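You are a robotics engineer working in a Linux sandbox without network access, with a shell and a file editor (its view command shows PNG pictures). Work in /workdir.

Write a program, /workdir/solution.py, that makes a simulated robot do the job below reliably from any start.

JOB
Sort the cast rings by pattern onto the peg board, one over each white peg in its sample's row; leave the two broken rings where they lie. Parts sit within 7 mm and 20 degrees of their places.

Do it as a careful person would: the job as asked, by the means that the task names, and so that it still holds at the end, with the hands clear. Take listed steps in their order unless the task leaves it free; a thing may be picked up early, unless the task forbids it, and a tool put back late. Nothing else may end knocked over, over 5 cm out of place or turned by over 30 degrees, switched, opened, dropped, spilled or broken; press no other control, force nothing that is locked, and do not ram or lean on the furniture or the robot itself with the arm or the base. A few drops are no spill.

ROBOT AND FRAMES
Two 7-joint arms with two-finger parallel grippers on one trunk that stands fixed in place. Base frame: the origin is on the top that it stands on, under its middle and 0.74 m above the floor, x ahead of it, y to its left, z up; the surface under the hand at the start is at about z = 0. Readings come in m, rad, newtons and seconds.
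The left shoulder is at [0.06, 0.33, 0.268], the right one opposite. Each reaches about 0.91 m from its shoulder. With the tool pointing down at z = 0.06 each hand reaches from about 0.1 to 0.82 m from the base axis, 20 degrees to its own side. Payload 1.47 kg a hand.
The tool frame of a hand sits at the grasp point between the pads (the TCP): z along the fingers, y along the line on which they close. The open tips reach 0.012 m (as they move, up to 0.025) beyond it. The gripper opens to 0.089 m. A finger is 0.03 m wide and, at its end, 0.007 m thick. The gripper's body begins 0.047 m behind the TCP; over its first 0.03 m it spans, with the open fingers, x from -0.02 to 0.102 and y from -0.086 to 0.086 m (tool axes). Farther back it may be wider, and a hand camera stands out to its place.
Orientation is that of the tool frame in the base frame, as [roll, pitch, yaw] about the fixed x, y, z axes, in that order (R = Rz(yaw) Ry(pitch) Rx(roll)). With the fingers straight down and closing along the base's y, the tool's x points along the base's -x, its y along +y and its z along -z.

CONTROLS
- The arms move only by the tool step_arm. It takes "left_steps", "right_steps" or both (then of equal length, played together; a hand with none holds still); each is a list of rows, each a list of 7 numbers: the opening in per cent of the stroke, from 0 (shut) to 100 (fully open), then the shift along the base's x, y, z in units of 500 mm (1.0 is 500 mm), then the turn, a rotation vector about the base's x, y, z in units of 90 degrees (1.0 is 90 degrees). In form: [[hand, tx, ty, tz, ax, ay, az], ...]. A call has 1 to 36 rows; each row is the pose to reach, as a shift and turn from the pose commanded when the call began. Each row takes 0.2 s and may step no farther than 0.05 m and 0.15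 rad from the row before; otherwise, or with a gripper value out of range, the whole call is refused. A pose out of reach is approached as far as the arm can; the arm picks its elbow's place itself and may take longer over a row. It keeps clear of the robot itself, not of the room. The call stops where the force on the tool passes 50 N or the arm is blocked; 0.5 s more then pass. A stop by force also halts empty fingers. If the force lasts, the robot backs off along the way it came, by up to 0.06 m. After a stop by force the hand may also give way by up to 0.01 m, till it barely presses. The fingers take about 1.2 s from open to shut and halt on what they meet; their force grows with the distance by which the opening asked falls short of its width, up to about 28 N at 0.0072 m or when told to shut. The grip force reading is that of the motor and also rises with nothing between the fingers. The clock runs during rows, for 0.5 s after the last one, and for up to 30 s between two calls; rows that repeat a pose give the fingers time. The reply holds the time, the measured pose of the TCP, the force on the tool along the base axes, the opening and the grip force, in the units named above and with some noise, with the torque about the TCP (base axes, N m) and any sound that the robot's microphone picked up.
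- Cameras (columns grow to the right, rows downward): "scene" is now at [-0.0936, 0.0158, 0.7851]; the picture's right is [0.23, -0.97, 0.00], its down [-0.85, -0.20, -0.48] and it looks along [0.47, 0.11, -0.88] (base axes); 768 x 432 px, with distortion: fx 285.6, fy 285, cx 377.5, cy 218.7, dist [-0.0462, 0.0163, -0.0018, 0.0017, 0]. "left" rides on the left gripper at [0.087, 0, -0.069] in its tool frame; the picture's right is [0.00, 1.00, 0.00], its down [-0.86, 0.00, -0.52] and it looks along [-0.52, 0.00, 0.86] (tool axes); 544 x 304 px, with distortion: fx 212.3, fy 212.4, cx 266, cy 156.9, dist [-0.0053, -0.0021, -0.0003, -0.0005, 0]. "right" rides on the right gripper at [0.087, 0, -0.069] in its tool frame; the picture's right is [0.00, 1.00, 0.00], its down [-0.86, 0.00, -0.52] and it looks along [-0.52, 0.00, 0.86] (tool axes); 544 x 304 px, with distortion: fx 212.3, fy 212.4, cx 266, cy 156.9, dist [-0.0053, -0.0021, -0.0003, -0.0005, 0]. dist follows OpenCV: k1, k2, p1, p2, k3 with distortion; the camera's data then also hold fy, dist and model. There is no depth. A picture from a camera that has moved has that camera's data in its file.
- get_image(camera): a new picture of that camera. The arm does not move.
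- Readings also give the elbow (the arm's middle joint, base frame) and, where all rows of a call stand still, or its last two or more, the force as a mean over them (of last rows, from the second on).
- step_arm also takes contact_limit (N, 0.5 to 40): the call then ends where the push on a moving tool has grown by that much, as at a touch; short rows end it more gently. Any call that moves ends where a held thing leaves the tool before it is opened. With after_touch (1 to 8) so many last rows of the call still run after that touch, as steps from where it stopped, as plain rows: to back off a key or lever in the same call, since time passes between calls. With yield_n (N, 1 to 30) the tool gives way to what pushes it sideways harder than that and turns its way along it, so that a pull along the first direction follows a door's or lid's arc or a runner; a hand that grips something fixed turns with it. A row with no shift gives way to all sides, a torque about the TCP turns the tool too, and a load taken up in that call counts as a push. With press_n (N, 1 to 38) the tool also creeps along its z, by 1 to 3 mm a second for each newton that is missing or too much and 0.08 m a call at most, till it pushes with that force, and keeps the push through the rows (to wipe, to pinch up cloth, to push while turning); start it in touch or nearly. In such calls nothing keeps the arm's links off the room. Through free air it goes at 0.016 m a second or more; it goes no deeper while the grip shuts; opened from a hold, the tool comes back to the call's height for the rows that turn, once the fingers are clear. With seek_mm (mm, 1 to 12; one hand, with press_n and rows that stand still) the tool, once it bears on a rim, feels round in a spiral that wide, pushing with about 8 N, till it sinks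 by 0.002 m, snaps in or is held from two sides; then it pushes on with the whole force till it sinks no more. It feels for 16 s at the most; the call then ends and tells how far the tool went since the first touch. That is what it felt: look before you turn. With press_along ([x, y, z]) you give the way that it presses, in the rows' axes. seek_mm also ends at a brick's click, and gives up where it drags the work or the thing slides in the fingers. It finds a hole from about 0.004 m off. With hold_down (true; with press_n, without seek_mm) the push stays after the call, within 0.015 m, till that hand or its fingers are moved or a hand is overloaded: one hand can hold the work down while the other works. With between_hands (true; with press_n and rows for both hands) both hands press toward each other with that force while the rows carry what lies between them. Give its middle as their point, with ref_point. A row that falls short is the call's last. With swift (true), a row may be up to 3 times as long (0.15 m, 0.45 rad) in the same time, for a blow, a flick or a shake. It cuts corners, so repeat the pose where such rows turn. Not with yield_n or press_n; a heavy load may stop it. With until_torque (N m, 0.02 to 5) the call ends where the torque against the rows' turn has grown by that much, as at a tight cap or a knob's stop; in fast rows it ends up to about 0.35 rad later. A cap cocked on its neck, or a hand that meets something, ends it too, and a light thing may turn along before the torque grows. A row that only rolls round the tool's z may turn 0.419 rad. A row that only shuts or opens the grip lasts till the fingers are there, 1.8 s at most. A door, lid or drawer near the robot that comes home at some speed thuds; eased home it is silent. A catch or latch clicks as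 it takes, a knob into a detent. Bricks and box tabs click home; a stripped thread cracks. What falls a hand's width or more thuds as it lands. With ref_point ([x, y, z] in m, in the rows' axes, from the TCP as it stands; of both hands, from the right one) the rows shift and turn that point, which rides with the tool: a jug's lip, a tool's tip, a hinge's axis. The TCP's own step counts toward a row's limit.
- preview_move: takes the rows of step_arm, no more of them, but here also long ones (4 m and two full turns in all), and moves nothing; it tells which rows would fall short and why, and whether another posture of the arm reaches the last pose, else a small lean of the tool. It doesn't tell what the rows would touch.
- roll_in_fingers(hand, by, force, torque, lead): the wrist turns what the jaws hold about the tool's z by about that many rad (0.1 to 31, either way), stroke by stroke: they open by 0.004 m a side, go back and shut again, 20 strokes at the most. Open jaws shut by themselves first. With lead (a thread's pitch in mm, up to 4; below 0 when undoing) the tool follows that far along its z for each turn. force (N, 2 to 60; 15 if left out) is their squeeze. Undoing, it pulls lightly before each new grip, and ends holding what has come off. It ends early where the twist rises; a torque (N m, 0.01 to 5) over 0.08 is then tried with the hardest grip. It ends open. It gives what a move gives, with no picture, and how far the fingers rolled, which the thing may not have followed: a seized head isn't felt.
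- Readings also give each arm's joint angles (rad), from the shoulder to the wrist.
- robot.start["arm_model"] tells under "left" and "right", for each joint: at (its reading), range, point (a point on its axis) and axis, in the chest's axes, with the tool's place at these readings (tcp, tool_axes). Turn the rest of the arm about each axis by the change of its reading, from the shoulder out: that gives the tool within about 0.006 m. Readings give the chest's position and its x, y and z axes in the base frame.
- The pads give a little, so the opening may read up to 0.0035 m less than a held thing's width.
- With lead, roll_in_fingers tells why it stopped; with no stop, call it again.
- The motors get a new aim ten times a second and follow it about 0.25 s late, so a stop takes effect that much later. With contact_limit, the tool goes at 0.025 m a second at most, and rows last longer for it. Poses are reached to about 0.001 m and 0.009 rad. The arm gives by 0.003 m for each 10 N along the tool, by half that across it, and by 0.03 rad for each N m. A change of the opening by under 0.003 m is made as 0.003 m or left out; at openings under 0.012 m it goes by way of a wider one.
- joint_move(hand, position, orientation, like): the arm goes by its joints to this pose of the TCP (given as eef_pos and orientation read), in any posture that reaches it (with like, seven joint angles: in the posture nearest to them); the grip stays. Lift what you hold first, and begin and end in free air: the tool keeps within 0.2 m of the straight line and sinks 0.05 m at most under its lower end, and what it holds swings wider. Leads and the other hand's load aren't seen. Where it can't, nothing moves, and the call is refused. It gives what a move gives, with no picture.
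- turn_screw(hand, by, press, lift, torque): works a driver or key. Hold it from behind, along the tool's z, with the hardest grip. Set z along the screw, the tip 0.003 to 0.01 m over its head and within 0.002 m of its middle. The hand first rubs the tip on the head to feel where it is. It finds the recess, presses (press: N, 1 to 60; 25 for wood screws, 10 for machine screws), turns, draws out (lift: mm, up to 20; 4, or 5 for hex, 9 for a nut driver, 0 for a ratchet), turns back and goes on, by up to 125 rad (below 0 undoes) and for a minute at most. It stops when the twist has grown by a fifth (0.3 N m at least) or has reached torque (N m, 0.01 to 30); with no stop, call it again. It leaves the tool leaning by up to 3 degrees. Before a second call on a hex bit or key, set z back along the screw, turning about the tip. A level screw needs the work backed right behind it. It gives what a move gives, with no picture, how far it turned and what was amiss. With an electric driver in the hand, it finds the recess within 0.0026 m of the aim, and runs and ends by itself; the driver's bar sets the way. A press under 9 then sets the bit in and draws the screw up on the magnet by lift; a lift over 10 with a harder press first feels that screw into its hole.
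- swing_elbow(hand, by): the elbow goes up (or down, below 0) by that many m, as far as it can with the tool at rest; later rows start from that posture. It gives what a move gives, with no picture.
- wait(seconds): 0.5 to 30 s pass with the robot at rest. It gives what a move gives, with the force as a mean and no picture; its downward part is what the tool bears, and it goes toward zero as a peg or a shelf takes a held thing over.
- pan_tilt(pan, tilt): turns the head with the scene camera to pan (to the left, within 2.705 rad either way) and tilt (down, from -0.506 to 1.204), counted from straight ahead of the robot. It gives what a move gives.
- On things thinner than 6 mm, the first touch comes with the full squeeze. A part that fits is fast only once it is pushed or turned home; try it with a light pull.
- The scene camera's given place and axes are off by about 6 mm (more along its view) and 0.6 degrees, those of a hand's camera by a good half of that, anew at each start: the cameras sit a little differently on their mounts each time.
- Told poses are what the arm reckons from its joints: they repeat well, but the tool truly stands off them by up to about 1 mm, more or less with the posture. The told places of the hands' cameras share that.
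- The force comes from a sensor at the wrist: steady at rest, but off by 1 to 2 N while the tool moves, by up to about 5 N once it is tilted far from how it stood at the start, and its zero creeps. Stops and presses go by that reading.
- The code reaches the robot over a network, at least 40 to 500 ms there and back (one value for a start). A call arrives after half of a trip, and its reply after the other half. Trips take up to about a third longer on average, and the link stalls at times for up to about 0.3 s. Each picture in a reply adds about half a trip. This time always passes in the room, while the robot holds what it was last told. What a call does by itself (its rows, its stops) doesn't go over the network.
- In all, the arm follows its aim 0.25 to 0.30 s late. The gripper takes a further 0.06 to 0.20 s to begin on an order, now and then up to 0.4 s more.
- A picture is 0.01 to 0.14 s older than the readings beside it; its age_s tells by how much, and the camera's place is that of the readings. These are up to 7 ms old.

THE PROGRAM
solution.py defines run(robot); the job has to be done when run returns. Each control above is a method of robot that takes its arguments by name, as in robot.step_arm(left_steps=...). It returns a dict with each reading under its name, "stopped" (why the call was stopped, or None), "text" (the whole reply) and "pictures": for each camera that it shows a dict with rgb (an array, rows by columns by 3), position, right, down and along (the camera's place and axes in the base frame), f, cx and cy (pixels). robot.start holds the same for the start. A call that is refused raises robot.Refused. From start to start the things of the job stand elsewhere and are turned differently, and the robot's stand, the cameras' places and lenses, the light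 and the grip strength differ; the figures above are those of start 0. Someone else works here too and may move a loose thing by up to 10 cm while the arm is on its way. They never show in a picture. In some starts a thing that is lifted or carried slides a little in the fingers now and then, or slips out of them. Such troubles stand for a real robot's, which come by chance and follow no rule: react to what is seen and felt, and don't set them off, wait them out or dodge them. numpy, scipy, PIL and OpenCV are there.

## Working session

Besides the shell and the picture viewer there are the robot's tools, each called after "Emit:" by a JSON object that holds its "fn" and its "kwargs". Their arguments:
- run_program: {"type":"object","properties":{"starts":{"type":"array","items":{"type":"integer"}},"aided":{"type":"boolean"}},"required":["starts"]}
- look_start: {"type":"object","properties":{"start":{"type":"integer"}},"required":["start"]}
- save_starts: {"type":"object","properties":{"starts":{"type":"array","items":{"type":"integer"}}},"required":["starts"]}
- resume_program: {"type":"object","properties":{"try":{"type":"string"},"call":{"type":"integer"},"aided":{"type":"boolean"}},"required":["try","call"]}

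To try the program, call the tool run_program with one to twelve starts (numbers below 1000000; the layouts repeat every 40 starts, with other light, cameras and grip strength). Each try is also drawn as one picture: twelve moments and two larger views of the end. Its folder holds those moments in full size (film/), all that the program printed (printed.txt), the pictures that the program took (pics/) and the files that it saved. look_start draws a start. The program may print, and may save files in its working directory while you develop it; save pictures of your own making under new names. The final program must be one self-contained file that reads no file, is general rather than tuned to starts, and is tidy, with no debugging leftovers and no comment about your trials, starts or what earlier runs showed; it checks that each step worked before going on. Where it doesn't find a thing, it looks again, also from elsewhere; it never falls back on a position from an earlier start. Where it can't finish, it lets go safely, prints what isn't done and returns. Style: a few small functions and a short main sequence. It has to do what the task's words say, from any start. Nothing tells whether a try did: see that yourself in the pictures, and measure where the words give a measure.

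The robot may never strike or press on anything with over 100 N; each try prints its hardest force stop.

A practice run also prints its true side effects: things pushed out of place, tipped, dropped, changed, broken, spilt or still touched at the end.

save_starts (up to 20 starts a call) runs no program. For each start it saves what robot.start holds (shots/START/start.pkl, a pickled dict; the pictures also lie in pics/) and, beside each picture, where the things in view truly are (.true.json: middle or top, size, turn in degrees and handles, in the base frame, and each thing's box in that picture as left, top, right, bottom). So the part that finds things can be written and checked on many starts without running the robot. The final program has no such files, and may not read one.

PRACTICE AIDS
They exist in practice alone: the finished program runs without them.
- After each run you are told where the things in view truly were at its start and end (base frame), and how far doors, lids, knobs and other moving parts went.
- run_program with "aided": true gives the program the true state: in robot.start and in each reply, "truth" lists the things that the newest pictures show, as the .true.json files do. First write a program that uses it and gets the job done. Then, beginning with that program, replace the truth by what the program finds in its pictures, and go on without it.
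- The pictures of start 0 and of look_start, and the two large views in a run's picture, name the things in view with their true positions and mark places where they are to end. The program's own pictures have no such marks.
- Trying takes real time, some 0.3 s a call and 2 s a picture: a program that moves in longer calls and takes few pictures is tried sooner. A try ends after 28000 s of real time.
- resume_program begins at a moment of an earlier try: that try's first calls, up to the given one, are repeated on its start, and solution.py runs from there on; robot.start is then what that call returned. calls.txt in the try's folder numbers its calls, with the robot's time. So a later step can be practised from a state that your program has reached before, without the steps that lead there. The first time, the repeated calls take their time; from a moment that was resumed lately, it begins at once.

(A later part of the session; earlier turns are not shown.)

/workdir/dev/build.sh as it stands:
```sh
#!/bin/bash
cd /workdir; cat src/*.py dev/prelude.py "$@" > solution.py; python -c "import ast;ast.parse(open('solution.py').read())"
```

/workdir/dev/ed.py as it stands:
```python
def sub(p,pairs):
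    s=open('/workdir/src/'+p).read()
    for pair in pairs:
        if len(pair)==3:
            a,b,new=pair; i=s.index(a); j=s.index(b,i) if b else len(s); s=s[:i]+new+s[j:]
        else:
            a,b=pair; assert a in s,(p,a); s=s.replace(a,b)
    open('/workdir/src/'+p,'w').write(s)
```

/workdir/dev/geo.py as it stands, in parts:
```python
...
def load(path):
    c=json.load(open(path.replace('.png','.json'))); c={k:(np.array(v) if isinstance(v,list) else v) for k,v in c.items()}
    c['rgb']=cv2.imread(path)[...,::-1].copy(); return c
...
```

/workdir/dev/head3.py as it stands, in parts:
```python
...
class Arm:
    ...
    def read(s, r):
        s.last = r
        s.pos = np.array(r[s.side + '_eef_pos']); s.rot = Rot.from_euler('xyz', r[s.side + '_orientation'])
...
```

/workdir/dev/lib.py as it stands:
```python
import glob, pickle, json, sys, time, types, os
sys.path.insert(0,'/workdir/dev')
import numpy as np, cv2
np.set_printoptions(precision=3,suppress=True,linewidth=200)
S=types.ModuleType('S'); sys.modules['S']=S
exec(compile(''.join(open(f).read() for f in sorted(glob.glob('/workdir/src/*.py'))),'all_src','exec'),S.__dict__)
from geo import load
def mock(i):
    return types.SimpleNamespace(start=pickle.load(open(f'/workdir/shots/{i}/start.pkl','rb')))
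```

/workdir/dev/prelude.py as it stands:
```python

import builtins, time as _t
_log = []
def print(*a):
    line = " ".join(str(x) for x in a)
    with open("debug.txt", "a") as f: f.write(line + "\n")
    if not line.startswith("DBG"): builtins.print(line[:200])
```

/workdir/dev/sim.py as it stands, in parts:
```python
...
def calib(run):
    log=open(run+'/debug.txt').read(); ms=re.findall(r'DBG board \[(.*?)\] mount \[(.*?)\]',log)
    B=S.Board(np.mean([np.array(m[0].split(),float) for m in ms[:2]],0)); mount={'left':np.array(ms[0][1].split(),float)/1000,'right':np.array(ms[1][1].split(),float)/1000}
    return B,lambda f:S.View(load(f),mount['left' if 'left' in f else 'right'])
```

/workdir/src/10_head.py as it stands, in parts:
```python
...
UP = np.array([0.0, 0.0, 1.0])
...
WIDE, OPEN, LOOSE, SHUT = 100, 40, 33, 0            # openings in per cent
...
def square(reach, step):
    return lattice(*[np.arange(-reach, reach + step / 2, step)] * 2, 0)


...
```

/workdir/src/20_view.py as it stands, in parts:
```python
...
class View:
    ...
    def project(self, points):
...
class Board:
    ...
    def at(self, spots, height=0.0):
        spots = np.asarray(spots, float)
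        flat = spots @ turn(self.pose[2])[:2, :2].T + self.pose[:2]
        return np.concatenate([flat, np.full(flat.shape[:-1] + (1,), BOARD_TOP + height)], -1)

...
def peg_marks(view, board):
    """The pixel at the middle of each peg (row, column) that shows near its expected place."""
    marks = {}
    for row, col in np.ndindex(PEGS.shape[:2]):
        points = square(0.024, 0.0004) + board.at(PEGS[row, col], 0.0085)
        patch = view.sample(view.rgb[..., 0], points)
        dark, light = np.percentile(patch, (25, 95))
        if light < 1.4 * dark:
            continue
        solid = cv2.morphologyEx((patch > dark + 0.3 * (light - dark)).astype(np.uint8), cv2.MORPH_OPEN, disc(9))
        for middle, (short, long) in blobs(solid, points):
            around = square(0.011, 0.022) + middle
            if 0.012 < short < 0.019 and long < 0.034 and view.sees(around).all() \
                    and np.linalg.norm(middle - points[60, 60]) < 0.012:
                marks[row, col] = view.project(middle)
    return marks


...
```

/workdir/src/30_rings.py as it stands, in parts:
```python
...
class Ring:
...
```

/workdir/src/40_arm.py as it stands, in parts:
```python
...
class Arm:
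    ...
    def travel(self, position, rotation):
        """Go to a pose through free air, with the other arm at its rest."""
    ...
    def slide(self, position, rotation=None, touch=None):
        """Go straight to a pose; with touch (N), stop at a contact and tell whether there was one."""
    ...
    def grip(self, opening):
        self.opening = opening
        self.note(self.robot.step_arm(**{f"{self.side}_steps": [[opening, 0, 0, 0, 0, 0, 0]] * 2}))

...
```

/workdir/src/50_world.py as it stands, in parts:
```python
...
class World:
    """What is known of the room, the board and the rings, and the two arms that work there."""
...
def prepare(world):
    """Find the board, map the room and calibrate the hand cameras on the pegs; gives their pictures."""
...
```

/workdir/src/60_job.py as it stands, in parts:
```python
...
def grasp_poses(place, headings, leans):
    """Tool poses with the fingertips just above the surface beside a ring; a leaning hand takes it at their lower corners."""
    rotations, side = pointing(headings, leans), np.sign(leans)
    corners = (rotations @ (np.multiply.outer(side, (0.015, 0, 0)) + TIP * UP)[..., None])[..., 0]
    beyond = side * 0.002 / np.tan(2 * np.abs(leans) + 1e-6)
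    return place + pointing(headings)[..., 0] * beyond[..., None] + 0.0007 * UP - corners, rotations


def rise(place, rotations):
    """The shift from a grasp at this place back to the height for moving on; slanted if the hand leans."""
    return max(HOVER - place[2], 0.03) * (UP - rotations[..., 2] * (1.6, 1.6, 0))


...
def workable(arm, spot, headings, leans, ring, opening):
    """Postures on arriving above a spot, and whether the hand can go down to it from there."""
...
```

Emit:
{"fn": "run_program", "kwargs": {"starts": [8,11,13,15,17,18,19]}}

```text
start 8: the program ran to its end; ended at 949 s after 567 calls; force stops 0; side effects: none; picture: runs/025_start8/film.png
truly, at the start (base frame, m): cast band ring middle [0.31, 0.308, 0.003], turned 52.0 degrees; cast band ring middle [0.263, 0.304, 0.003], turned 111.0 degrees; cast band ring middle [0.097, 0.097, 0.003], turned 49.0 degrees; cast band ring middle [0.255, 0.226, 0.003], turned 0.0 degrees; cast band ring middle [0.409, 0.282, 0.003], turned 124.0 degrees; cast signet ring middle [0.141, 0.017, 0.003], turned 179.0 degrees; cast signet ring middle [0.464, -0.391, 0.003], turned 80.0 degrees; cast signet ring middle [0.172, -0.281, 0.003], turned -30.0 degrees; cast signet ring middle [0.457, -0.33, 0.003], turned -47.0 degrees; cast signet ring middle [0.29, 0.136, 0.003], turned -128.0 degrees; cast ribbed ring middle [0.196, 0.055, 0.004], turned 8.0 degrees; cast ribbed ring middle [0.35, -0.252, 0.004], turned 131.0 degrees; cast ribbed ring middle [0.425, 0.168, 0.004], turned -127.0 degrees; cast ribbed ring middle [0.178, -0.364, 0.004], turned -170.0 degrees; cast ribbed ring middle [0.383, -0.307, 0.004], turned -40.0 degrees; cast oval ring middle [0.159, -0.18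, 0.006], turned -134.0 degrees
truly, at the end (base frame, m): cast band ring middle [0.401, -0.102, 0.017], turned -180.0 degrees; cast band ring middle [0.403, -0.188, 0.017], turned 180.0 degrees; cast band ring middle [0.402, -0.015, 0.017], turned 180.0 degrees; cast band ring middle [0.401, -0.058, 0.017], turned -180.0 degrees; cast band ring middle [0.402, -0.145, 0.017], turned -179.0 degrees; cast signet ring middle [0.353, -0.059, 0.017], turned -180.0 degrees; cast signet ring middle [0.352, -0.145, 0.017], turned -179.0 degrees; cast signet ring middle [0.352, -0.102, 0.017], turned 179.0 degrees; cast signet ring middle [0.352, -0.187, 0.017], turned -178.0 degrees; cast signet ring middle [0.353, -0.016, 0.017], turned 180.0 degrees; cast ribbed ring middle [0.307, -0.016, 0.018], turned -176.0 degrees; cast ribbed ring middle [0.305, -0.188, 0.018], turned 176.0 degrees; cast ribbed ring middle [0.306, -0.059, 0.018], turned -178.0 degrees; cast ribbed ring middle [0.304, -0.102, 0.018], turned 175.0 degrees; cast ribbed ring middle [0.305, -0.145, 0.018], turned 179.0 degrees; cast oval ring middle [0.256, -0.102, 0.02], turned -180.0 degrees
band: 5 of 5 rings on their pegs
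signet: 5 of 5 rings on their pegs
ribbed: 5 of 5 rings on their pegs
oval: 5 of 5 rings on their pegs

start 11: the program ran to its end; ended at 978 s after 618 calls; force stops 0; side effects: none; picture: runs/025_start11/film.png
truly, at the start (base frame, m): cast band ring middle [0.4, 0.264, 0.003], turned -172.0 degrees; cast band ring middle [0.232, 0.264, 0.003], turned -59.0 degrees; cast band ring middle [0.291, 0.265, 0.003], turned -175.0 degrees; cast band ring middle [0.331, 0.244, 0.003], turned 4.0 degrees; cast band ring middle [0.445, 0.315, 0.003], turned 87.0 degrees; cast signet ring middle [0.178, 0.117, 0.003], turned -175.0 degrees; cast signet ring middle [0.529, -0.354, 0.003], turned 72.0 degrees; cast signet ring middle [0.265, -0.378, 0.003], turned -23.0 degrees; cast signet ring middle [0.43, -0.301, 0.003], turned -99.0 degrees; cast signet ring middle [0.241, 0.135, 0.003], turned -141.0 degrees; cast ribbed ring middle [0.318, 0.139, 0.004], turned 40.0 degrees; cast ribbed ring middle [0.352, -0.257, 0.004], turned 134.0 degrees; cast ribbed ring middle [0.426, 0.185, 0.004], turned -146.0 degrees; cast ribbed ring middle [0.272, -0.329, 0.004], turned -164.0 degrees; cast ribbed ring middle [0.372, -0.321, 0.004], turned -43.0 degrees; cast oval ring middle [0.151, -0.263, 0.006], turned -110.0 degrees
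truly, at the end (base frame, m): cast band ring middle [0.401, -0.103, 0.017], turned -180.0 degrees; cast band ring middle [0.401, -0.189, 0.017], turned -180.0 degrees; cast band ring middle [0.402, -0.061, 0.017], turned 177.0 degrees; cast band ring middle [0.404, -0.015, 0.017], turned -179.0 degrees; cast signet ring middle [0.352, -0.059, 0.017], turned 178.0 degrees; cast signet ring middle [0.351, -0.145, 0.017], turned 179.0 degrees; cast signet ring middle [0.352, -0.102, 0.017], turned -179.0 degrees; cast signet ring middle [0.352, -0.188, 0.017], turned 180.0 degrees; cast signet ring middle [0.353, -0.017, 0.017], turned -178.0 degrees; cast ribbed ring middle [0.304, -0.017, 0.018], turned -180.0 degrees; cast ribbed ring middle [0.305, -0.188, 0.018], turned 176.0 degrees; cast ribbed ring middle [0.306, -0.06, 0.018], turned -176.0 degrees; cast ribbed ring middle [0.306, -0.104, 0.018], turned 179.0 degrees; cast ribbed ring middle [0.306, -0.145, 0.018], turned -179.0 degrees; cast oval ring middle [0.257, -0.103, 0.02], turned -178.0 degrees; cast oval ring middle [0.257, -0.189, 0.02], turned 179.0 degrees
band: 5 of 5 rings on their pegs
signet: 5 of 5 rings on their pegs
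ribbed: 5 of 5 rings on their pegs
oval: 5 of 5 rings on their pegs

start 13: the program ran to its end; ended at 1206 s after 635 calls; force stops 0; side effects: none; picture: runs/025_start13/film.png
truly, at the start (base frame, m): cast band ring middle [0.383, 0.38, 0.003], turned -9.0 degrees; cast band ring middle [0.123, 0.22, 0.003], turned 78.0 degrees; cast band ring middle [0.176, 0.214, 0.003], turned -92.0 degrees; cast band ring middle [0.376, 0.214, 0.003], turned 12.0 degrees; cast band ring middle [0.446, 0.188, 0.003], turned -2.0 degrees; cast signet ring middle [0.141, 0.022, 0.003], turned -116.0 degrees; cast signet ring middle [0.538, -0.357, 0.003], turned 115.0 degrees; cast signet ring middle [0.24, -0.39, 0.003], turned -34.0 degrees; cast signet ring middle [0.426, -0.339, 0.003], turned -87.0 degrees; cast signet ring middle [0.239, 0.15, 0.003], turned -131.0 degrees; cast ribbed ring middle [0.289, 0.136, 0.004], turned 28.0 degrees; cast ribbed ring middle [0.351, -0.26, 0.004], turned 136.0 degrees; cast ribbed ring middle [0.425, 0.132, 0.004], turned -116.0 degrees; cast ribbed ring middle [0.187, -0.338, 0.004], turned -156.0 degrees; cast ribbed ring middle [0.364, -0.345, 0.004], turned -40.0 degrees; cast oval ring middle [0.246, -0.296, 0.006], turned -116.0 degrees
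truly, at the end (base frame, m): cast band ring middle [0.401, -0.103, 0.017], turned 180.0 degrees; cast band ring middle [0.402, -0.145, 0.017], turned 179.0 degrees; cast band ring middle [0.402, -0.189, 0.017], turned 178.0 degrees; cast band ring middle [0.402, -0.06, 0.017], turned 179.0 degrees; cast signet ring middle [0.352, -0.059, 0.017], turned 179.0 degrees; cast signet ring middle [0.353, -0.146, 0.017], turned 179.0 degrees; cast signet ring middle [0.353, -0.102, 0.017], turned -176.0 degrees; cast signet ring middle [0.353, -0.188, 0.017], turned -180.0 degrees; cast signet ring middle [0.351, -0.017, 0.017], turned 179.0 degrees; cast ribbed ring middle [0.305, -0.017, 0.018], turned -175.0 degrees; cast ribbed ring middle [0.306, -0.188, 0.018], turned 180.0 degrees; cast ribbed ring middle [0.306, -0.059, 0.018], turned -177.0 degrees; cast ribbed ring middle [0.306, -0.102, 0.018], turned 179.0 degrees; cast ribbed ring middle [0.307, -0.145, 0.018], turned 180.0 degrees; cast oval ring middle [0.258, -0.145, 0.02], turned -179.0 degrees; cast oval ring middle [0.257, -0.188, 0.02], turned -180.0 degrees
band: 5 of 5 rings on their pegs
signet: 5 of 5 rings on their pegs
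ribbed: 5 of 5 rings on their pegs
oval: 5 of 5 rings on their pegs

start 15: the program ran to its end; ended at 1128 s after 644 calls; force stops 0; side effects: none; picture: runs/025_start15/film.png
truly, at the start (base frame, m): cast band ring middle [0.299, 0.346, 0.003], turned -20.0 degrees; cast band ring middle [0.193, 0.346, 0.003], turned 120.0 degrees; cast band ring middle [0.101, 0.243, 0.003], turned 74.0 degrees; cast band ring middle [0.37, 0.307, 0.003], turned 80.0 degrees; cast band ring middle [0.504, 0.278, 0.003], turned -113.0 degrees; cast signet ring middle [0.179, 0.158, 0.003], turned -151.0 degrees; cast signet ring middle [0.436, -0.325, 0.003], turned 100.0 degrees; cast signet ring middle [0.367, -0.257, 0.003], turned 2.0 degrees; cast signet ring middle [0.411, -0.243, 0.003], turned -86.0 degrees; cast signet ring middle [0.31, 0.228, 0.003], turned -110.0 degrees; cast ribbed ring middle [0.161, 0.078, 0.004], turned 12.0 degrees; cast ribbed ring middle [0.233, -0.218, 0.004], turned 158.0 degrees; cast ribbed ring middle [0.43, 0.213, 0.004], turned -128.0 degrees; cast ribbed ring middle [0.223, -0.368, 0.004], turned -144.0 degrees; cast ribbed ring middle [0.35, -0.206, 0.004], turned -67.0 degrees; cast oval ring middle [0.143, -0.225, 0.006], turned -160.0 degrees
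truly, at the end (base frame, m): cast signet ring middle [0.353, -0.052, 0.017], turned -180.0 degrees; cast signet ring middle [0.354, -0.139, 0.017], turned -180.0 degrees; cast signet ring middle [0.353, -0.095, 0.017], turned -180.0 degrees; cast ribbed ring middle [0.305, -0.009, 0.018], turned 180.0 degrees; cast ribbed ring middle [0.305, -0.096, 0.018], turned 178.0 degrees; cast ribbed ring middle [0.306, 0.033, 0.018], turned -176.0 degrees; cast ribbed ring middle [0.305, -0.053, 0.018], turned 179.0 degrees; cast ribbed ring middle [0.306, -0.138, 0.018], turned 175.0 degrees; cast oval ring middle [0.257, -0.052, 0.02], turned 179.0 degrees; cast oval ring middle [0.258, -0.095, 0.02], turned 179.0 degrees; cast oval ring middle [0.257, -0.138, 0.02], turned 179.0 degrees; cast oval ring middle [0.257, -0.01, 0.02], turned 179.0 degrees; cast oval ring middle [0.258, 0.033, 0.02], turned -180.0 degrees; broken ring middle [0.316, -0.266, 0.004], turned 98.0 degrees; head insert middle [0.359, -0.468, 0.022], turned 0.0 degrees; ring core middle [0.413, -0.468, 0.023], turned -90.0 degrees
Looking again: the fingers missed the ring.
band: 5 of 5 rings on their pegs
signet: 5 of 5 rings on their pegs
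ribbed: 5 of 5 rings on their pegs
oval: 5 of 5 rings on their pegs

start 17: the program ran to its end; ended at 981 s after 609 calls; force stops 0; side effects: none; picture: runs/025_start17/film.png
truly, at the start (base frame, m): cast band ring middle [0.267, 0.356, 0.003], turned -79.0 degrees; cast band ring middle [0.159, 0.355, 0.003], turned 85.0 degrees; cast band ring middle [0.174, 0.239, 0.003], turned 49.0 degrees; cast band ring middle [0.37, 0.273, 0.003], turned -22.0 degrees; cast band ring middle [0.466, 0.264, 0.003], turned 70.0 degrees; cast signet ring middle [0.115, 0.083, 0.003], turned -150.0 degrees; cast signet ring middle [0.431, -0.336, 0.003], turned 98.0 degrees; cast signet ring middle [0.191, -0.346, 0.003], turned -65.0 degrees; cast signet ring middle [0.434, -0.264, 0.003], turned -62.0 degrees; cast signet ring middle [0.26, 0.199, 0.003], turned -129.0 degrees; cast ribbed ring middle [0.32, 0.182, 0.004], turned 19.0 degrees; cast ribbed ring middle [0.375, -0.202, 0.004], turned 141.0 degrees; cast ribbed ring middle [0.443, 0.185, 0.004], turned -141.0 degrees; cast ribbed ring middle [0.248, -0.23, 0.004], turned -159.0 degrees; cast ribbed ring middle [0.374, -0.268, 0.004], turned -46.0 degrees; cast oval ring middle [0.13, -0.157, 0.006], turned -105.0 degrees
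truly, at the end (base frame, m): cast band ring middle [0.402, -0.139, 0.017], turned 179.0 degrees; cast band ring middle [0.4, -0.096, 0.017], turned -180.0 degrees; cast band ring middle [0.401, -0.053, 0.017], turned 179.0 degrees; cast band ring middle [0.402, -0.01, 0.017], turned 180.0 degrees; cast band ring middle [0.401, 0.033, 0.017], turned 180.0 degrees; cast signet ring middle [0.353, -0.01, 0.017], turned 179.0 degrees; cast signet ring middle [0.353, -0.137, 0.017], turned 180.0 degrees; cast signet ring middle [0.353, -0.052, 0.017], turned -179.0 degrees; cast signet ring middle [0.353, -0.094, 0.017], turned 179.0 degrees; cast signet ring middle [0.353, 0.033, 0.017], turned -179.0 degrees; cast ribbed ring middle [0.305, 0.033, 0.018], turned -173.0 degrees; cast ribbed ring middle [0.305, -0.094, 0.018], turned 178.0 degrees; cast ribbed ring middle [0.306, -0.01, 0.018], turned -178.0 degrees; cast ribbed ring middle [0.305, -0.139, 0.018], turned 175.0 degrees; cast ribbed ring middle [0.305, -0.052, 0.018], turned -177.0 degrees; cast oval ring middle [0.257, -0.051, 0.02], turned 180.0 degrees
band: 5 of 5 rings on their pegs
signet: 5 of 5 rings on their pegs
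ribbed: 5 of 5 rings on their pegs
oval: 5 of 5 rings on their pegs

start 18: the program ran to its end; ended at 1097 s after 592 calls; force stops 0; side effects: none; picture: runs/025_start18/film.png
truly, at the start (base frame, m): cast band ring middle [0.471, 0.311, 0.003], turned 100.0 degrees; cast band ring middle [0.181, 0.244, 0.003], turned -116.0 degrees; cast band ring middle [0.237, 0.233, 0.003], turned 137.0 degrees; cast band ring middle [0.367, 0.224, 0.003], turned -5.0 degrees; cast band ring middle [0.464, 0.267, 0.003], turned -34.0 degrees; cast signet ring middle [0.109, 0.044, 0.003], turned -161.0 degrees; cast signet ring middle [0.515, -0.371, 0.003], turned 105.0 degrees; cast signet ring middle [0.238, -0.277, 0.003], turned -61.0 degrees; cast signet ring middle [0.446, -0.324, 0.003], turned -82.0 degrees; cast signet ring middle [0.413, 0.231, 0.003], turned -126.0 degrees; cast ribbed ring middle [0.306, 0.141, 0.004], turned 19.0 degrees; cast ribbed ring middle [0.355, -0.257, 0.004], turned 125.0 degrees; cast ribbed ring middle [0.422, 0.179, 0.004], turned -134.0 degrees; cast ribbed ring middle [0.19, -0.351, 0.004], turned -152.0 degrees; cast ribbed ring middle [0.372, -0.354, 0.004], turned -44.0 degrees; cast oval ring middle [0.154, -0.296, 0.006], turned -144.0 degrees
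truly, at the end (base frame, m): cast band ring middle [0.401, -0.145, 0.017], turned -180.0 degrees; cast band ring middle [0.401, -0.189, 0.017], turned 180.0 degrees; cast band ring middle [0.401, -0.016, 0.017], turned -180.0 degrees; cast band ring middle [0.4, -0.059, 0.017], turned -180.0 degrees; cast band ring middle [0.4, -0.103, 0.017], turned -180.0 degrees; cast signet ring middle [0.352, -0.06, 0.017], turned 180.0 degrees; cast signet ring middle [0.353, -0.145, 0.017], turned 179.0 degrees; cast signet ring middle [0.354, -0.102, 0.017], turned 179.0 degrees; cast signet ring middle [0.354, -0.189, 0.017], turned 180.0 degrees; cast signet ring middle [0.353, -0.016, 0.017], turned 179.0 degrees; cast ribbed ring middle [0.304, -0.017, 0.018], turned -178.0 degrees; cast ribbed ring middle [0.305, -0.189, 0.018], turned 178.0 degrees; cast ribbed ring middle [0.305, -0.06, 0.018], turned -178.0 degrees; cast ribbed ring middle [0.306, -0.102, 0.018], turned 174.0 degrees; cast ribbed ring middle [0.307, -0.146, 0.018], turned -177.0 degrees; cast oval ring middle [0.257, -0.103, 0.02], turned 179.0 degrees
Looking again: the peg is not where it was.
band: 5 of 5 rings on their pegs
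signet: 5 of 5 rings on their pegs
ribbed: 5 of 5 rings on their pegs
oval: 5 of 5 rings on their pegs

start 19: the program ran to its end; ended at 1935 s after 1011 calls; force stops 0; side effects: none; picture: runs/025_start19/film.png
truly, at the start (base frame, m): cast band ring middle [0.251, 0.299, 0.003], turned -13.0 degrees; cast band ring middle [0.292, 0.39, 0.003], turned -39.0 degrees; cast band ring middle [0.052, 0.116, 0.003], turned -54.0 degrees; cast band ring middle [0.332, 0.266, 0.003], turned 0.0 degrees; cast band ring middle [0.407, 0.279, 0.003], turned 115.0 degrees; cast signet ring middle [0.197, 0.197, 0.003], turned -151.0 degrees; cast signet ring middle [0.476, -0.316, 0.003], turned 69.0 degrees; cast signet ring middle [0.127, -0.269, 0.003], turned -47.0 degrees; cast signet ring middle [0.43, -0.293, 0.003], turned -90.0 degrees; cast signet ring middle [0.201, 0.272, 0.003], turned -158.0 degrees; cast ribbed ring middle [0.293, -0.2, 0.004], turned 150.0 degrees; cast ribbed ring middle [0.386, 0.178, 0.004], turned -129.0 degrees; cast ribbed ring middle [0.178, -0.349, 0.004], turned 154.0 degrees; cast ribbed ring middle [0.314, -0.266, 0.004], turned -26.0 degrees; cast oval ring middle [0.189, -0.275, 0.006], turned -148.0 degrees; cast oval ring middle [0.362, -0.198, 0.006], turned 177.0 degrees
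truly, at the end (base frame, m): cast band ring middle [0.353, -0.138, 0.017], turned 179.0 degrees; cast band ring middle [0.351, -0.052, 0.017], turned 180.0 degrees; cast band ring middle [0.351, -0.094, 0.017], turned -180.0 degrees; cast band ring middle [0.352, -0.009, 0.017], turned 179.0 degrees; cast signet ring middle [0.303, 0.034, 0.017], turned -179.0 degrees; cast signet ring middle [0.303, -0.094, 0.017], turned 179.0 degrees; cast signet ring middle [0.103, -0.244, 0.011], turned 7.0 degrees; cast signet ring middle [0.301, -0.138, 0.017], turned -180.0 degrees; cast signet ring middle [0.303, -0.009, 0.017], turned -179.0 degrees; cast ribbed ring middle [0.257, 0.034, 0.018], turned -175.0 degrees; cast ribbed ring middle [0.255, -0.137, 0.018], turned 176.0 degrees; cast ribbed ring middle [0.255, -0.009, 0.018], turned 180.0 degrees; cast ribbed ring middle [0.254, -0.051, 0.018], turned 179.0 degrees; cast ribbed ring middle [0.255, -0.094, 0.018], turned -178.0 degrees; cast oval ring middle [0.207, -0.094, 0.02], turned 178.0 degrees; cast oval ring middle [0.207, -0.137, 0.02], turned -177.0 degrees
Looking again: stopped (left hand): the held thing left the tool; the commanded pose is now the measured one.
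band: 5 of 5 rings on their pegs
signet: 4 of 5 rings on their pegs - not done
ribbed: 5 of 5 rings on their pegs
oval: 5 of 5 rings on their pegs
```

```bash
cd /workdir; for s in 19 15 18; do echo == $s; grep -n -B7 -A6 "^Looking" runs/025_start$s/debug.txt | cut -c1-200; done; grep -c sweep runs/025_start19/debug.txt
```

```text
== 19
79-DBG last look 0.9 [ 0.628  -0.4449] 0.03
80-DBG put signet [-0.4121 -0.2757  0.5322]
81-DBG identify [0.3  0.24 0.  ] signet 0.94 band 0.17 [0.301  0.2388 0.     4.3229]
82-DBG take left signet [ 0.1252 -0.2674  0.    ] -263 0.55 100
83-DBG last look 0.7 [ 0.6753 -1.2757] 0.12
84-DBG posture off [1.262 0.442 0.035 2.021 0.916 0.522 1.435] [1.1398 0.5697 0.     1.8715 0.8752 0.3001 1.8991]
85-DBG swing stop [ 0.1716 -0.2403  0.0758] 0.0
86:Looking again: stopped (left hand): the held thing left the tool; the commanded pose is now the measured one.
87-DBG scene board [ 0.2798 -0.0519 -0.001 ]
88-DBG board [ 0.2791 -0.0515 -0.0007] mount [] misfit 0.1671274359471795 [10, 10, 8, 12, 10, 10]
89-DBG sweep 1.2 338 21
90-DBG walls 0.625 0.525 574374
91-DBG identify [ 0.1006 -0.2419  0.    ] signet 0.34 oval 0.09 [ 0.1001 -0.2324  0.      5.0793]
92-DBG identify [ 0.1001 -0.2324  0.    ] signet 0.36 broken 0.04 [ 0.0996 -0.2327  0.      5.1415]
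== 15
102-DBG last look 0.92 [0.3729 0.489 ] 0.07
103-DBG aim (1, 2) [(1, 2), (1, 1), (1, 3)] [ 0.5007 -0.1986  0.5884 -0.2742 -0.5951 -0.3293] w 0.0223
104-DBG put signet [-0.0841 -0.2909 -0.2   ]
105-DBG seated (1, 2) 1.0
106-DBG take left signet [0.1794 0.1587 0.    ] -10 -0.2 40
107-DBG last look 0.91 [0.3428 0.0353] 0.14
108-DBG width 0.0
109:Looking again: the fingers missed the ring.
110-DBG scene board [ 0.3298 -0.0523  0.0009]
111-DBG board [ 0.3301 -0.0527 -0.0023] mount [] misfit 0.2719474640852937 [10, 10, 8, 11, 10, 10]
112-DBG sweep 1.2 415 21
113-DBG walls 0.685 0.535 554420
114-DBG identify [0.1762 0.1645 0.    ] signet 0.91 band 0.07 [0.1774 0.1654 0.     4.1834]
115-DBG walls 0.685 0.535 554420
== 18
61-DBG put band [-0.1457  0.2672  0.4   ]
62-DBG seated (0, 3) 1.0
63-DBG take left band [0.2688 0.2093 0.    ] 135 0.0 40
64-DBG last look 0.97 [0.358 0.   ] 0.22
65-DBG aim (0, 4) [] [] w 0.0232
66-DBG stop stopped in row 16 (left hand): the force on the tool changed by as much as was asked; the  [0.2687 0.2093 0.0261] 0.0232
67-DBG put None [-0.1442 -0.0387  0.4   ]
68:Looking again: the peg is not where it was.
69-DBG scene board [ 0.3293 -0.1028  0.0003]
70-DBG board [ 0.3301 -0.103  -0.0007] mount [] misfit 0.2512783468524873 [10, 10, 8, 12, 13, 14]
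71-DBG walls 0.67 0.475 597519
72-DBG identify [0.2688 0.2093 0.    ] band 0.94 signet 0.18 [0.2683 0.2086 0.     3.5355]
73-DBG walls 0.67 0.475 597519
74-DBG take right signet [ 0.2379 -0.2766  0.    ] -177 -0.4 40
123
```

View /workdir/runs/025_start19/film.png

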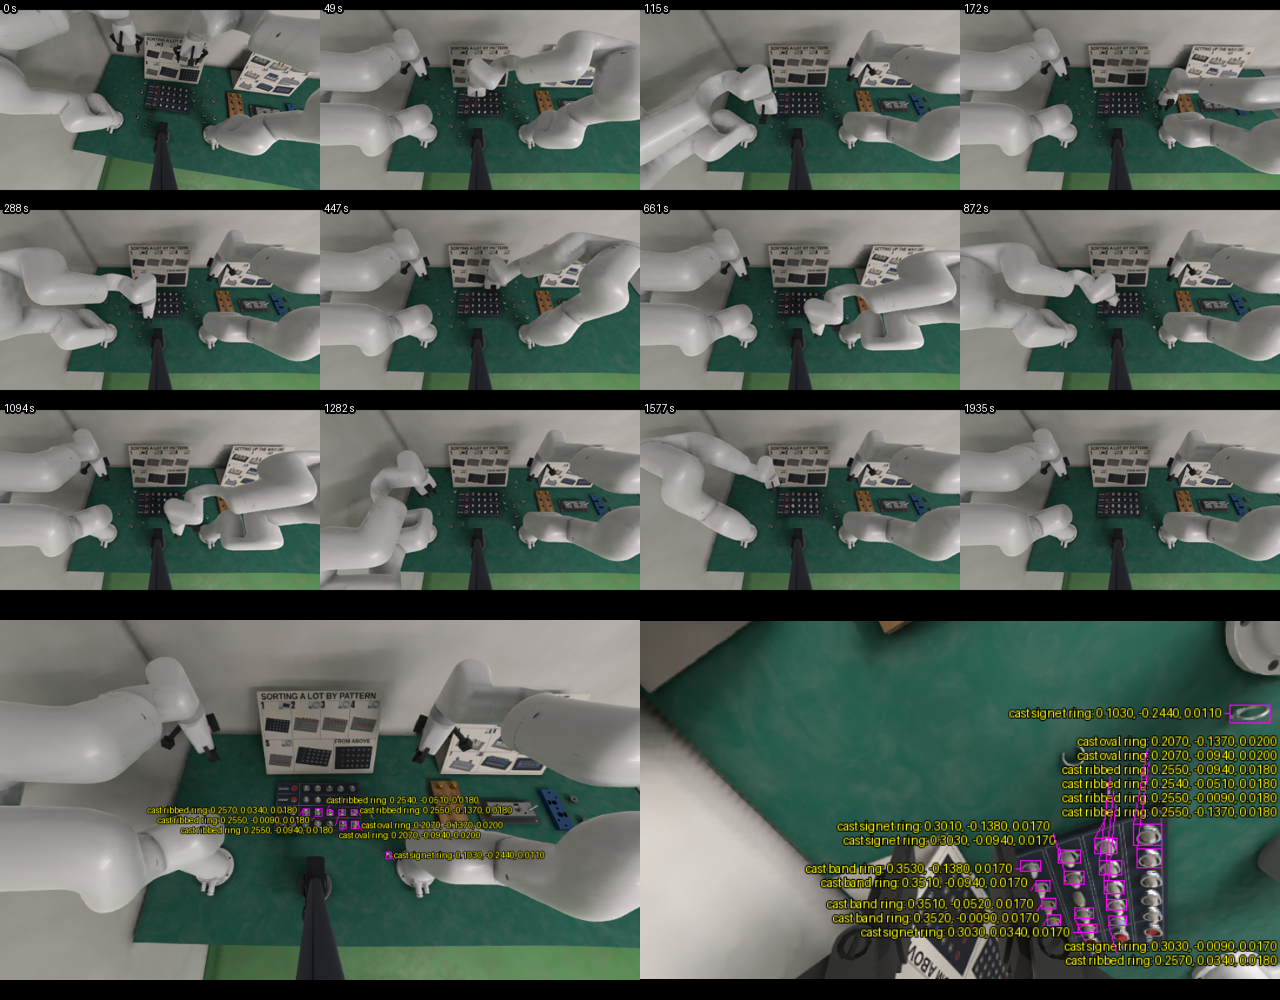

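```bash
cd /workdir && cat > dev/grasps.py <<'E'
from lib import *
import re,collections
C=collections.Counter()
for run in sys.argv[1:]:
    if not os.path.exists(run+'/debug.txt'): continue
    L=open(run+'/debug.txt').read().split('\n'); st=int(run.split('start')[-1])
    idx=[i for i,l in enumerate(L) if l.startswith('DBG take')]+[len(L)]
    for a,b in zip(idx,idx[1:]):
        p=L[a].split(); kind=p[3]; tw,lean=int(p[-3]),float(p[-2])
        bad=[l for l in L[a:b] if l.startswith('Looking')]
        stop=len(L)>a+2 and L[a+2].startswith('DBG stop')
        key=(kind,'flat' if lean==0 else 'lean','along' if abs(np.sin(np.radians(tw)))>0.7 else 'across')
        C[key+('n',)]+=1; C[key+('touch',)]+=stop
        if bad: print(run,L[a][9:],bad[0][15:70]); C[key+('bad',)]+=1
    if st%40<20:
        th={tuple(t['centre']) for f in glob.glob(f'/workdir/shots/{st%40}/pics/*.true.json') for t in json.load(open(f))['things'] if 'ring' in t['name'] and 'core' not in t['name']}
        ids=[np.array(re.findall(r'\[(.*?)\]',l)[-1].split(),float) for l in L[:idx[0]] if l.startswith('DBG identify')]
        if len(ids)>=20:
          for c in th:
            d=min(np.linalg.norm(i[:2]-c[:2]) for i in ids)
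            if d>0.004: print('  moved?',run,c,round(d,3))
for k in sorted({k[:3] for k in C}): print(k,C[k+('n',)],'bad',C[k+('bad',)],'touch',C[k+('touch',)])
E
python dev/grasps.py runs/02*_start* runs/019_start*
```

```text
  moved? runs/021_start44 (0.078, 0.207, 0.003) 0.057
  moved? runs/021_start44 (0.14, 0.109, 0.003) 0.077
runs/021_start46 left band [0.5325 0.194  0.    ] 7 0.2 40 something is under the fingers.
runs/021_start46 left band [0.5321 0.1942 0.    ] -325 0.2 40 something is under the fingers.
runs/021_start49 left band [0.3008 0.2404 0.    ] 180 0.0 40 the ring met something on its way down.
runs/025_start15 left signet [0.1794 0.1587 0.    ] -10 -0.2 40 the fingers missed the ring.
runs/025_start18 left band [0.2688 0.2093 0.    ] 135 0.0 40 the peg is not where it was.
runs/025_start19 left signet [ 0.1252 -0.2674  0.    ] -263 0.55 100 stopped (left hand): the held thing left the tool; the Traceback (most recent call last):
  File "/workdir/dev/grasps.py", line 9, in <module>
    p=L[a].split(); kind=p[3]; tw,lean=int(p[-3]),float(p[-2])
                                       ~~~^^^^^^^
ValueError: invalid literal for int() with base 10: '0.93'
```

```bash
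cd /workdir && python dev/grasps.py runs/02*_start* | tail -16; sed -n 63,66p runs/025_start18/debug.txt; grep -n "get_image" runs/025_start18/calls.txt | wc -l; cat dev/f.py
```

```text
runs/025_start18 left band [0.2688 0.2093 0.    ] 135 0.0 40 the peg is not where it was.
runs/025_start19 left signet [ 0.1252 -0.2674  0.    ] -263 0.55 100 stopped (left hand): the held thing left the tool; the 
('band', 'flat', 'across') 58 bad 1 touch 0
('band', 'flat', 'along') 13 bad 1 touch 0
('band', 'lean', 'across') 18 bad 2 touch 6
('band', 'lean', 'along') 15 bad 0 touch 8
('oval', 'flat', 'across') 69 bad 0 touch 3
('oval', 'flat', 'along') 1 bad 0 touch 1
('oval', 'lean', 'across') 21 bad 0 touch 10
('ribbed', 'flat', 'across') 112 bad 0 touch 14
('ribbed', 'flat', 'along') 1 bad 0 touch 0
('ribbed', 'lean', 'across') 12 bad 0 touch 5
('ribbed', 'lean', 'along') 1 bad 0 touch 0
('signet', 'flat', 'across') 74 bad 0 touch 0
('signet', 'lean', 'across') 21 bad 1 touch 7
('signet', 'lean', 'along') 2 bad 1 touch 0
DBG take left band [0.2688 0.2093 0.    ] 135 0.0 40
DBG last look 0.97 [0.358 0.   ] 0.22
DBG aim (0, 4) [] [] w 0.0232
DBG stop stopped in row 16 (left hand): the force on the tool changed by as much as was asked; the  [0.2687 0.2093 0.0261] 0.0232
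155
# find pictures whose TCP is near (x,y): args run x y [maxz]
from sim import *
def near(run,x,y,r=0.07,zmax=0.1):
    out=[]
    for f in pics(run):
        if 'scene' in f: continue
        j=json.load(open(f[:-4]+'.json')); A=np.array([j['right'],j['down'],j['along']]); R=A.T@S.CAMERA_AXES
        tcp=np.array(j['position'])-R@S.CAMERA
        if np.hypot(tcp[0]-x,tcp[1]-y)<r and tcp[2]<zmax: out.append((f,tcp))
    return out
if __name__=='__main__':
    for f,t in near('runs/'+sys.argv[1],*map(float,sys.argv[2:])): print(f,t)
```

```bash
cd /workdir && sed -i "s/stop=len(L)>a+2 and L\[a+2\].startswith('DBG stop')/stop=len(L)>a+2 and L[a+2].startswith('DBG stop') and float(L[a+2].split()[-1])>0.03/" dev/grasps.py; python dev/grasps.py runs/02*_start* | tail -14; python dev/f.py 025_start18 0.401 -0.189; grep -h "DBG aim" runs/02[45]_start*/debug.txt | awk '{n=gsub(/\(/,"("); print n-1}' | sort | uniq -c
```

```text
('band', 'flat', 'across') 58 bad 1 touch 0
('band', 'flat', 'along') 13 bad 1 touch 0
('band', 'lean', 'across') 18 bad 2 touch 2
('band', 'lean', 'along') 15 bad 0 touch 0
('oval', 'flat', 'across') 69 bad 0 touch 1
('oval', 'flat', 'along') 1 bad 0 touch 0
('oval', 'lean', 'across') 21 bad 0 touch 0
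('ribbed', 'flat', 'across') 112 bad 0 touch 0
('ribbed', 'flat', 'along') 1 bad 0 touch 0
('ribbed', 'lean', 'across') 12 bad 0 touch 0
('ribbed', 'lean', 'along') 1 bad 0 touch 0
('signet', 'flat', 'across') 74 bad 0 touch 0
('signet', 'lean', 'across') 21 bad 1 touch 0
('signet', 'lean', 'along') 2 bad 1 touch 0
runs/025_start18/pics/088_right.png [ 0.424 -0.222  0.081]
runs/025_start18/pics/093_right.png [ 0.432 -0.19   0.08 ]
runs/025_start18/pics/221_left.png [ 0.426 -0.125  0.073]
runs/025_start18/pics/241_left.png [ 0.425 -0.167  0.073]
runs/025_start18/pics/260_left.png [ 0.398 -0.156  0.073]
runs/025_start18/pics/348_right.png [ 0.379 -0.167  0.072]
runs/025_start18/pics/616_left.png [ 0.398 -0.156  0.073]
      1 0
      3 1
      6 2
    210 3
```

```bash
cd /workdir && cat > dev/b.py <<'E'
from sim import *
run='runs/025_start18'; B,V=calib(run); out=[]
for n in ('260_left','616_left'):
    v=V(f'{run}/pics/{n}.png'); im=v.rgb.astype(np.uint8)[...,::-1].copy(); im=cv2.resize(im,None,fx=1.6,fy=1.6)
    for p in v.project(B.at(S.PEGS,0.0085)).reshape(-1,2): cv2.drawMarker(im,tuple((p*1.6).astype(int).tolist()),(0,0,255),0,6)
    print(S.peg_marks(v,B).keys()); out.append(im)
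cv2.imwrite('dev/v1.png',np.vstack(out))
E
python dev/b.py
```

```text
dict_keys([])
dict_keys([(0, 4)])
```

View /workdir/dev/v1.png

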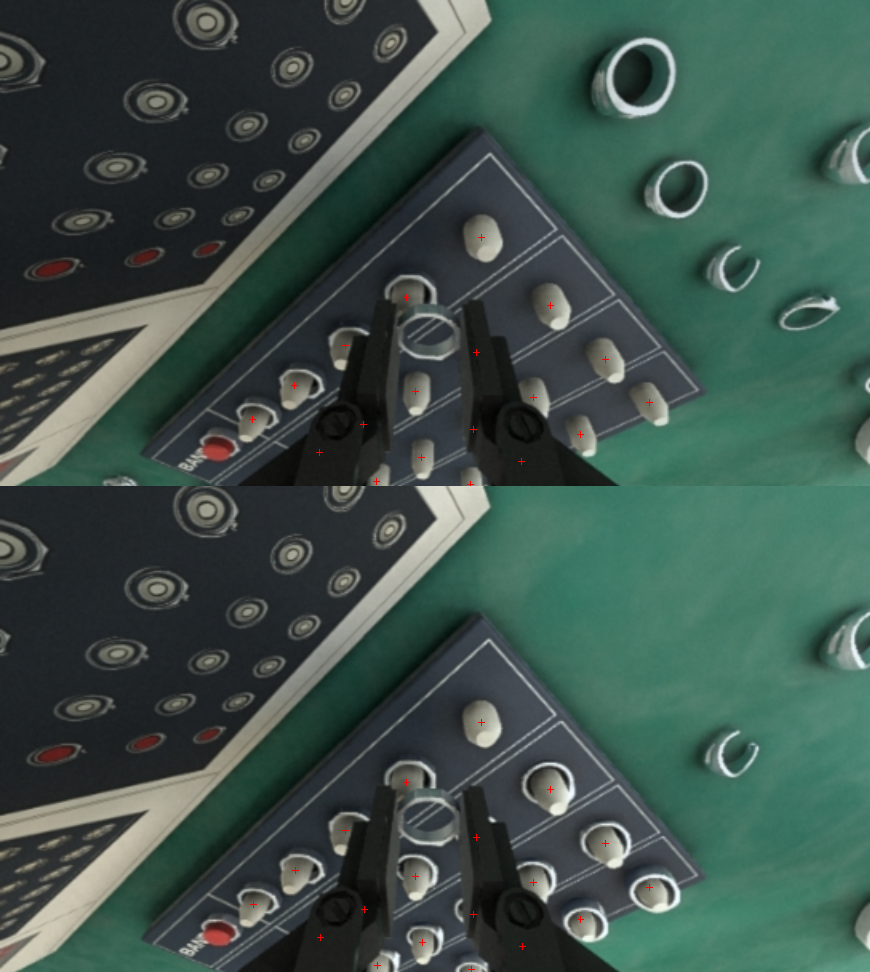

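```bash
cd /workdir && python - <<'E'
import sys; sys.path.insert(0,'dev')
from ed import sub
sub('20_view.py',[("around = square(0.011, 0.022) + middle","around = square(0.008, 0.016) + middle")])
E
python dev/b.py; cat > dev/exp.py <<'E'
def run(robot):
    np.set_printoptions(precision=4, suppress=True, linewidth=200)
    world = World(robot); prepare(world)
    for arm, spots in ((world.arms[0], [(0.13,0.17),(0.36,0.22),(0.16,-0.08)]), (world.arms[1], [(0.16,-0.08),(0.28,-0.33)])):
        for spot in spots:
            ring = Ring(np.array([*spot, 0.0]))
            for lean in (0, 0.2, -0.2, 0.55, -0.55):
                hs = np.radians(np.arange(0, 360, 15)); q, good = workable(arm, ring, hs, np.full(len(hs), lean), ring, OPEN)
                if not good.any(): continue
                h = hs[good][np.abs(q[good] - arm.posture).max(1).argmin()]
                p, R = grasp_poses(ring.place, h, lean); back = rise(ring.place, R)
                try:
                    arm.travel(p + back, R)
                    if arm.opening != 25: arm.grip(25)
                    arm.slide(p + 0.004 * UP)
                    r0 = robot.wait(seconds=0.5); f0 = r0[f"{arm.side}_wrist_force"][2]; out = []
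                    for dz in (0, -0.0007, -0.0014, -0.0021, -0.0028):
                        arm.slide(p + dz * UP); r = robot.wait(seconds=0.5)
                        out.append((round((r[f"{arm.side}_eef_pos"][2] - p[2]) * 1000 + 0.7, 1), round(r[f"{arm.side}_wrist_force"][2] - f0, 1)))
                        if abs(out[-1][1]) > 4: break
                    print(arm.side, spot, lean, round(np.degrees(h)), out)
                    arm.slide(p + back)
                except Trouble as t: print(arm.side, spot, lean, t)
E
dev/build.sh dev/exp.py
```

```text
dict_keys([(0, 4)])
dict_keys([(0, 4)])
```

Emit:
{"fn": "run_program", "kwargs": {"starts": [8]}}

```text
start 8: the program ran to its end; ended at 406 s after 312 calls; force stops 0; side effects: none; picture: runs/026_start8/film.png
truly, at the start (base frame, m): cast band ring middle [0.31, 0.308, 0.003], turned 52.0 degrees; cast band ring middle [0.263, 0.304, 0.003], turned 111.0 degrees; cast band ring middle [0.097, 0.097, 0.003], turned 49.0 degrees; cast band ring middle [0.255, 0.226, 0.003], turned 0.0 degrees; cast band ring middle [0.409, 0.282, 0.003], turned 124.0 degrees; cast signet ring middle [0.141, 0.017, 0.003], turned 179.0 degrees; cast signet ring middle [0.464, -0.391, 0.003], turned 80.0 degrees; cast signet ring middle [0.172, -0.281, 0.003], turned -30.0 degrees; cast signet ring middle [0.457, -0.33, 0.003], turned -47.0 degrees; cast signet ring middle [0.29, 0.136, 0.003], turned -128.0 degrees; cast ribbed ring middle [0.196, 0.055, 0.004], turned 8.0 degrees; cast ribbed ring middle [0.35, -0.252, 0.004], turned 131.0 degrees; cast ribbed ring middle [0.425, 0.168, 0.004], turned -127.0 degrees; cast ribbed ring middle [0.178, -0.364, 0.004], turned -170.0 degrees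; cast ribbed ring middle [0.383, -0.307, 0.004], turned -40.0 degrees; cast oval ring middle [0.159, -0.18, 0.006], turned -134.0 degrees
truly, at the end (base frame, m): cast band ring middle [0.31, 0.308, 0.003], turned 52.0 degrees; cast band ring middle [0.263, 0.304, 0.003], turned 111.0 degrees; cast band ring middle [0.097, 0.097, 0.003], turned 49.0 degrees; cast band ring middle [0.255, 0.226, 0.003], turned 0.0 degrees; cast band ring middle [0.409, 0.282, 0.003], turned 124.0 degrees; cast signet ring middle [0.141, 0.017, 0.003], turned 179.0 degrees; cast signet ring middle [0.464, -0.391, 0.003], turned 80.0 degrees; cast signet ring middle [0.172, -0.281, 0.003], turned -30.0 degrees; cast signet ring middle [0.457, -0.33, 0.003], turned -47.0 degrees; cast signet ring middle [0.29, 0.136, 0.003], turned -128.0 degrees; cast ribbed ring middle [0.196, 0.055, 0.004], turned 8.0 degrees; cast ribbed ring middle [0.35, -0.252, 0.004], turned 131.0 degrees; cast ribbed ring middle [0.425, 0.168, 0.004], turned -127.0 degrees; cast ribbed ring middle [0.178, -0.364, 0.004], turned -170.0 degrees; cast ribbed ring middle [0.383, -0.307, 0.004], turned -40.0 degrees; cast oval ring middle [0.159, -0.18, 0.006], turned -134.0 degrees
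), 0.5), (np.float64(-0.1), 0.5), (np.float64(-0.2), 3.3), (np.float64(-0.2), 6.3)]
left (0.36, 0.22) -0.2 30 [(np.float64(0.8), 0.1), (np.float64(-0.2), 0.6), (np.float64(-0.2), 0.6), (np.float64(-0.3), 5.3)]
left (0.36, 0.22) 0.55 45 [(np.float64(0.8), 0.1), (np.float64(0.7), 0.0), (np.float64(-0.2), 1.4), (np.float64(-0.3), 3.5), (np.float64(-0.3), 6.7)]
left (0.36, 0.22) -0.55 30 [(np.float64(1.0), 0.2), (np.float64(-0.1), 0.4), (np.float64(-0.1), 0.2), (np.float64(-0.2), 3.6), (np.float64(-0.2), 7.1)]
left (0.16, -0.08) 0 90 [(np.float64(1.3), 0.0), (np.float64(0.4), -0.1), (np.float64(0.0), 2.0), (np.float64(0.0), 3.3), (np.float64(0.0), 5.5)]
left (0.16, -0.08) 0.2 75 [(np.float64(0.4), 0.2), (np.float64(0.3), 0.0), (np.float64(-0.3), 2.7), (np.float64(-0.3), 5.1)]
left (0.16, -0.08) -0.2 60 [(np.float64(0.2), -0.1), (np.float64(-0.2), 1.8), (np.float64(-0.2), 1.8), (np.float64(-0.2), 5.5)]
left (0.16, -0.08) 0.55 60 [(np.float64(0.8), 0.2), (np.float64(0.8), 0.1), (np.float64(-0.3), 1.3), (np.float64(-0.3), 3.3), (np.float64(-0.4), 5.8)]
left (0.16, -0.08) -0.55 240 [(np.float64(1.2), -0.1), (np.float64(0.0), -0.1), (np.float64(-0.2), 2.6), (np.float64(-0.2), 3.1), (np.float64(-0.3), 5.5)]
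right (0.16, -0.08) 0 270 [(np.float64(0.7), -0.1), (np.float64(0.2), 1.5), (np.float64(0.2), 1.5), (np.float64(0.2), 2.4), (np.float64(0.2), 6.7)]
right (0.16, -0.08) 0.2 300 [(np.float64(1.0), -0.2), (np.float64(0.3), 1.8), (np.float64(0.2), 4.7)]
right (0.16, -0.08) -0.2 315 [(np.float64(0.3), 0.1), (np.float64(0.3), 0.1), (np.float64(0.0), 2.7), (np.float64(0.0), 3.9), (np.float64(0.0), 7.0)]
right (0.16, -0.08) 0.55 0 [(np.float64(0.8), 0.0), (np.float64(0.1), 0.8), (np.float64(0.1), 0.8), (np.float64(0.0), 3.3), (np.float64(0.0), 7.0)]
right (0.16, -0.08) -0.55 135 [(np.float64(0.3), 0.2), (np.float64(0.2), 0.2), (np.float64(-0.3), 2.2), (np.float64(-0.3), 4.2)]
right (0.28, -0.33) 0.2 75 [(np.float64(0.6), -0.2), (np.float64(0.1), 1.3), (np.float64(0.1), 1.5), (np.float64(0.1), 3.9), (np.float64(0.1), 6.1)]
right (0.28, -0.33) -0.2 105 [(np.float64(0.9), 0.2), (np.float64(0.1), 1.1), (np.float64(0.1), 3.9), (np.float64(0.1), 3.9), (np.float64(0.1), 7.6)]
right (0.28, -0.33) 0.55 105 [(np.float64(0.7), 0.0), (np.float64(0.7), -0.2), (np.float64(-0.1), 1.8), (np.float64(-0.1), 4.0), (np.float64(-0.2), 8.0)]
right (0.28, -0.33) -0.55 75 [(np.float64(0.8), -0.6), (np.float64(0.0), 0.1), (np.float64(0.0), 0.1), (np.float64(-0.1), 3.5), (np.float64(-0.1), 7.6)]
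```

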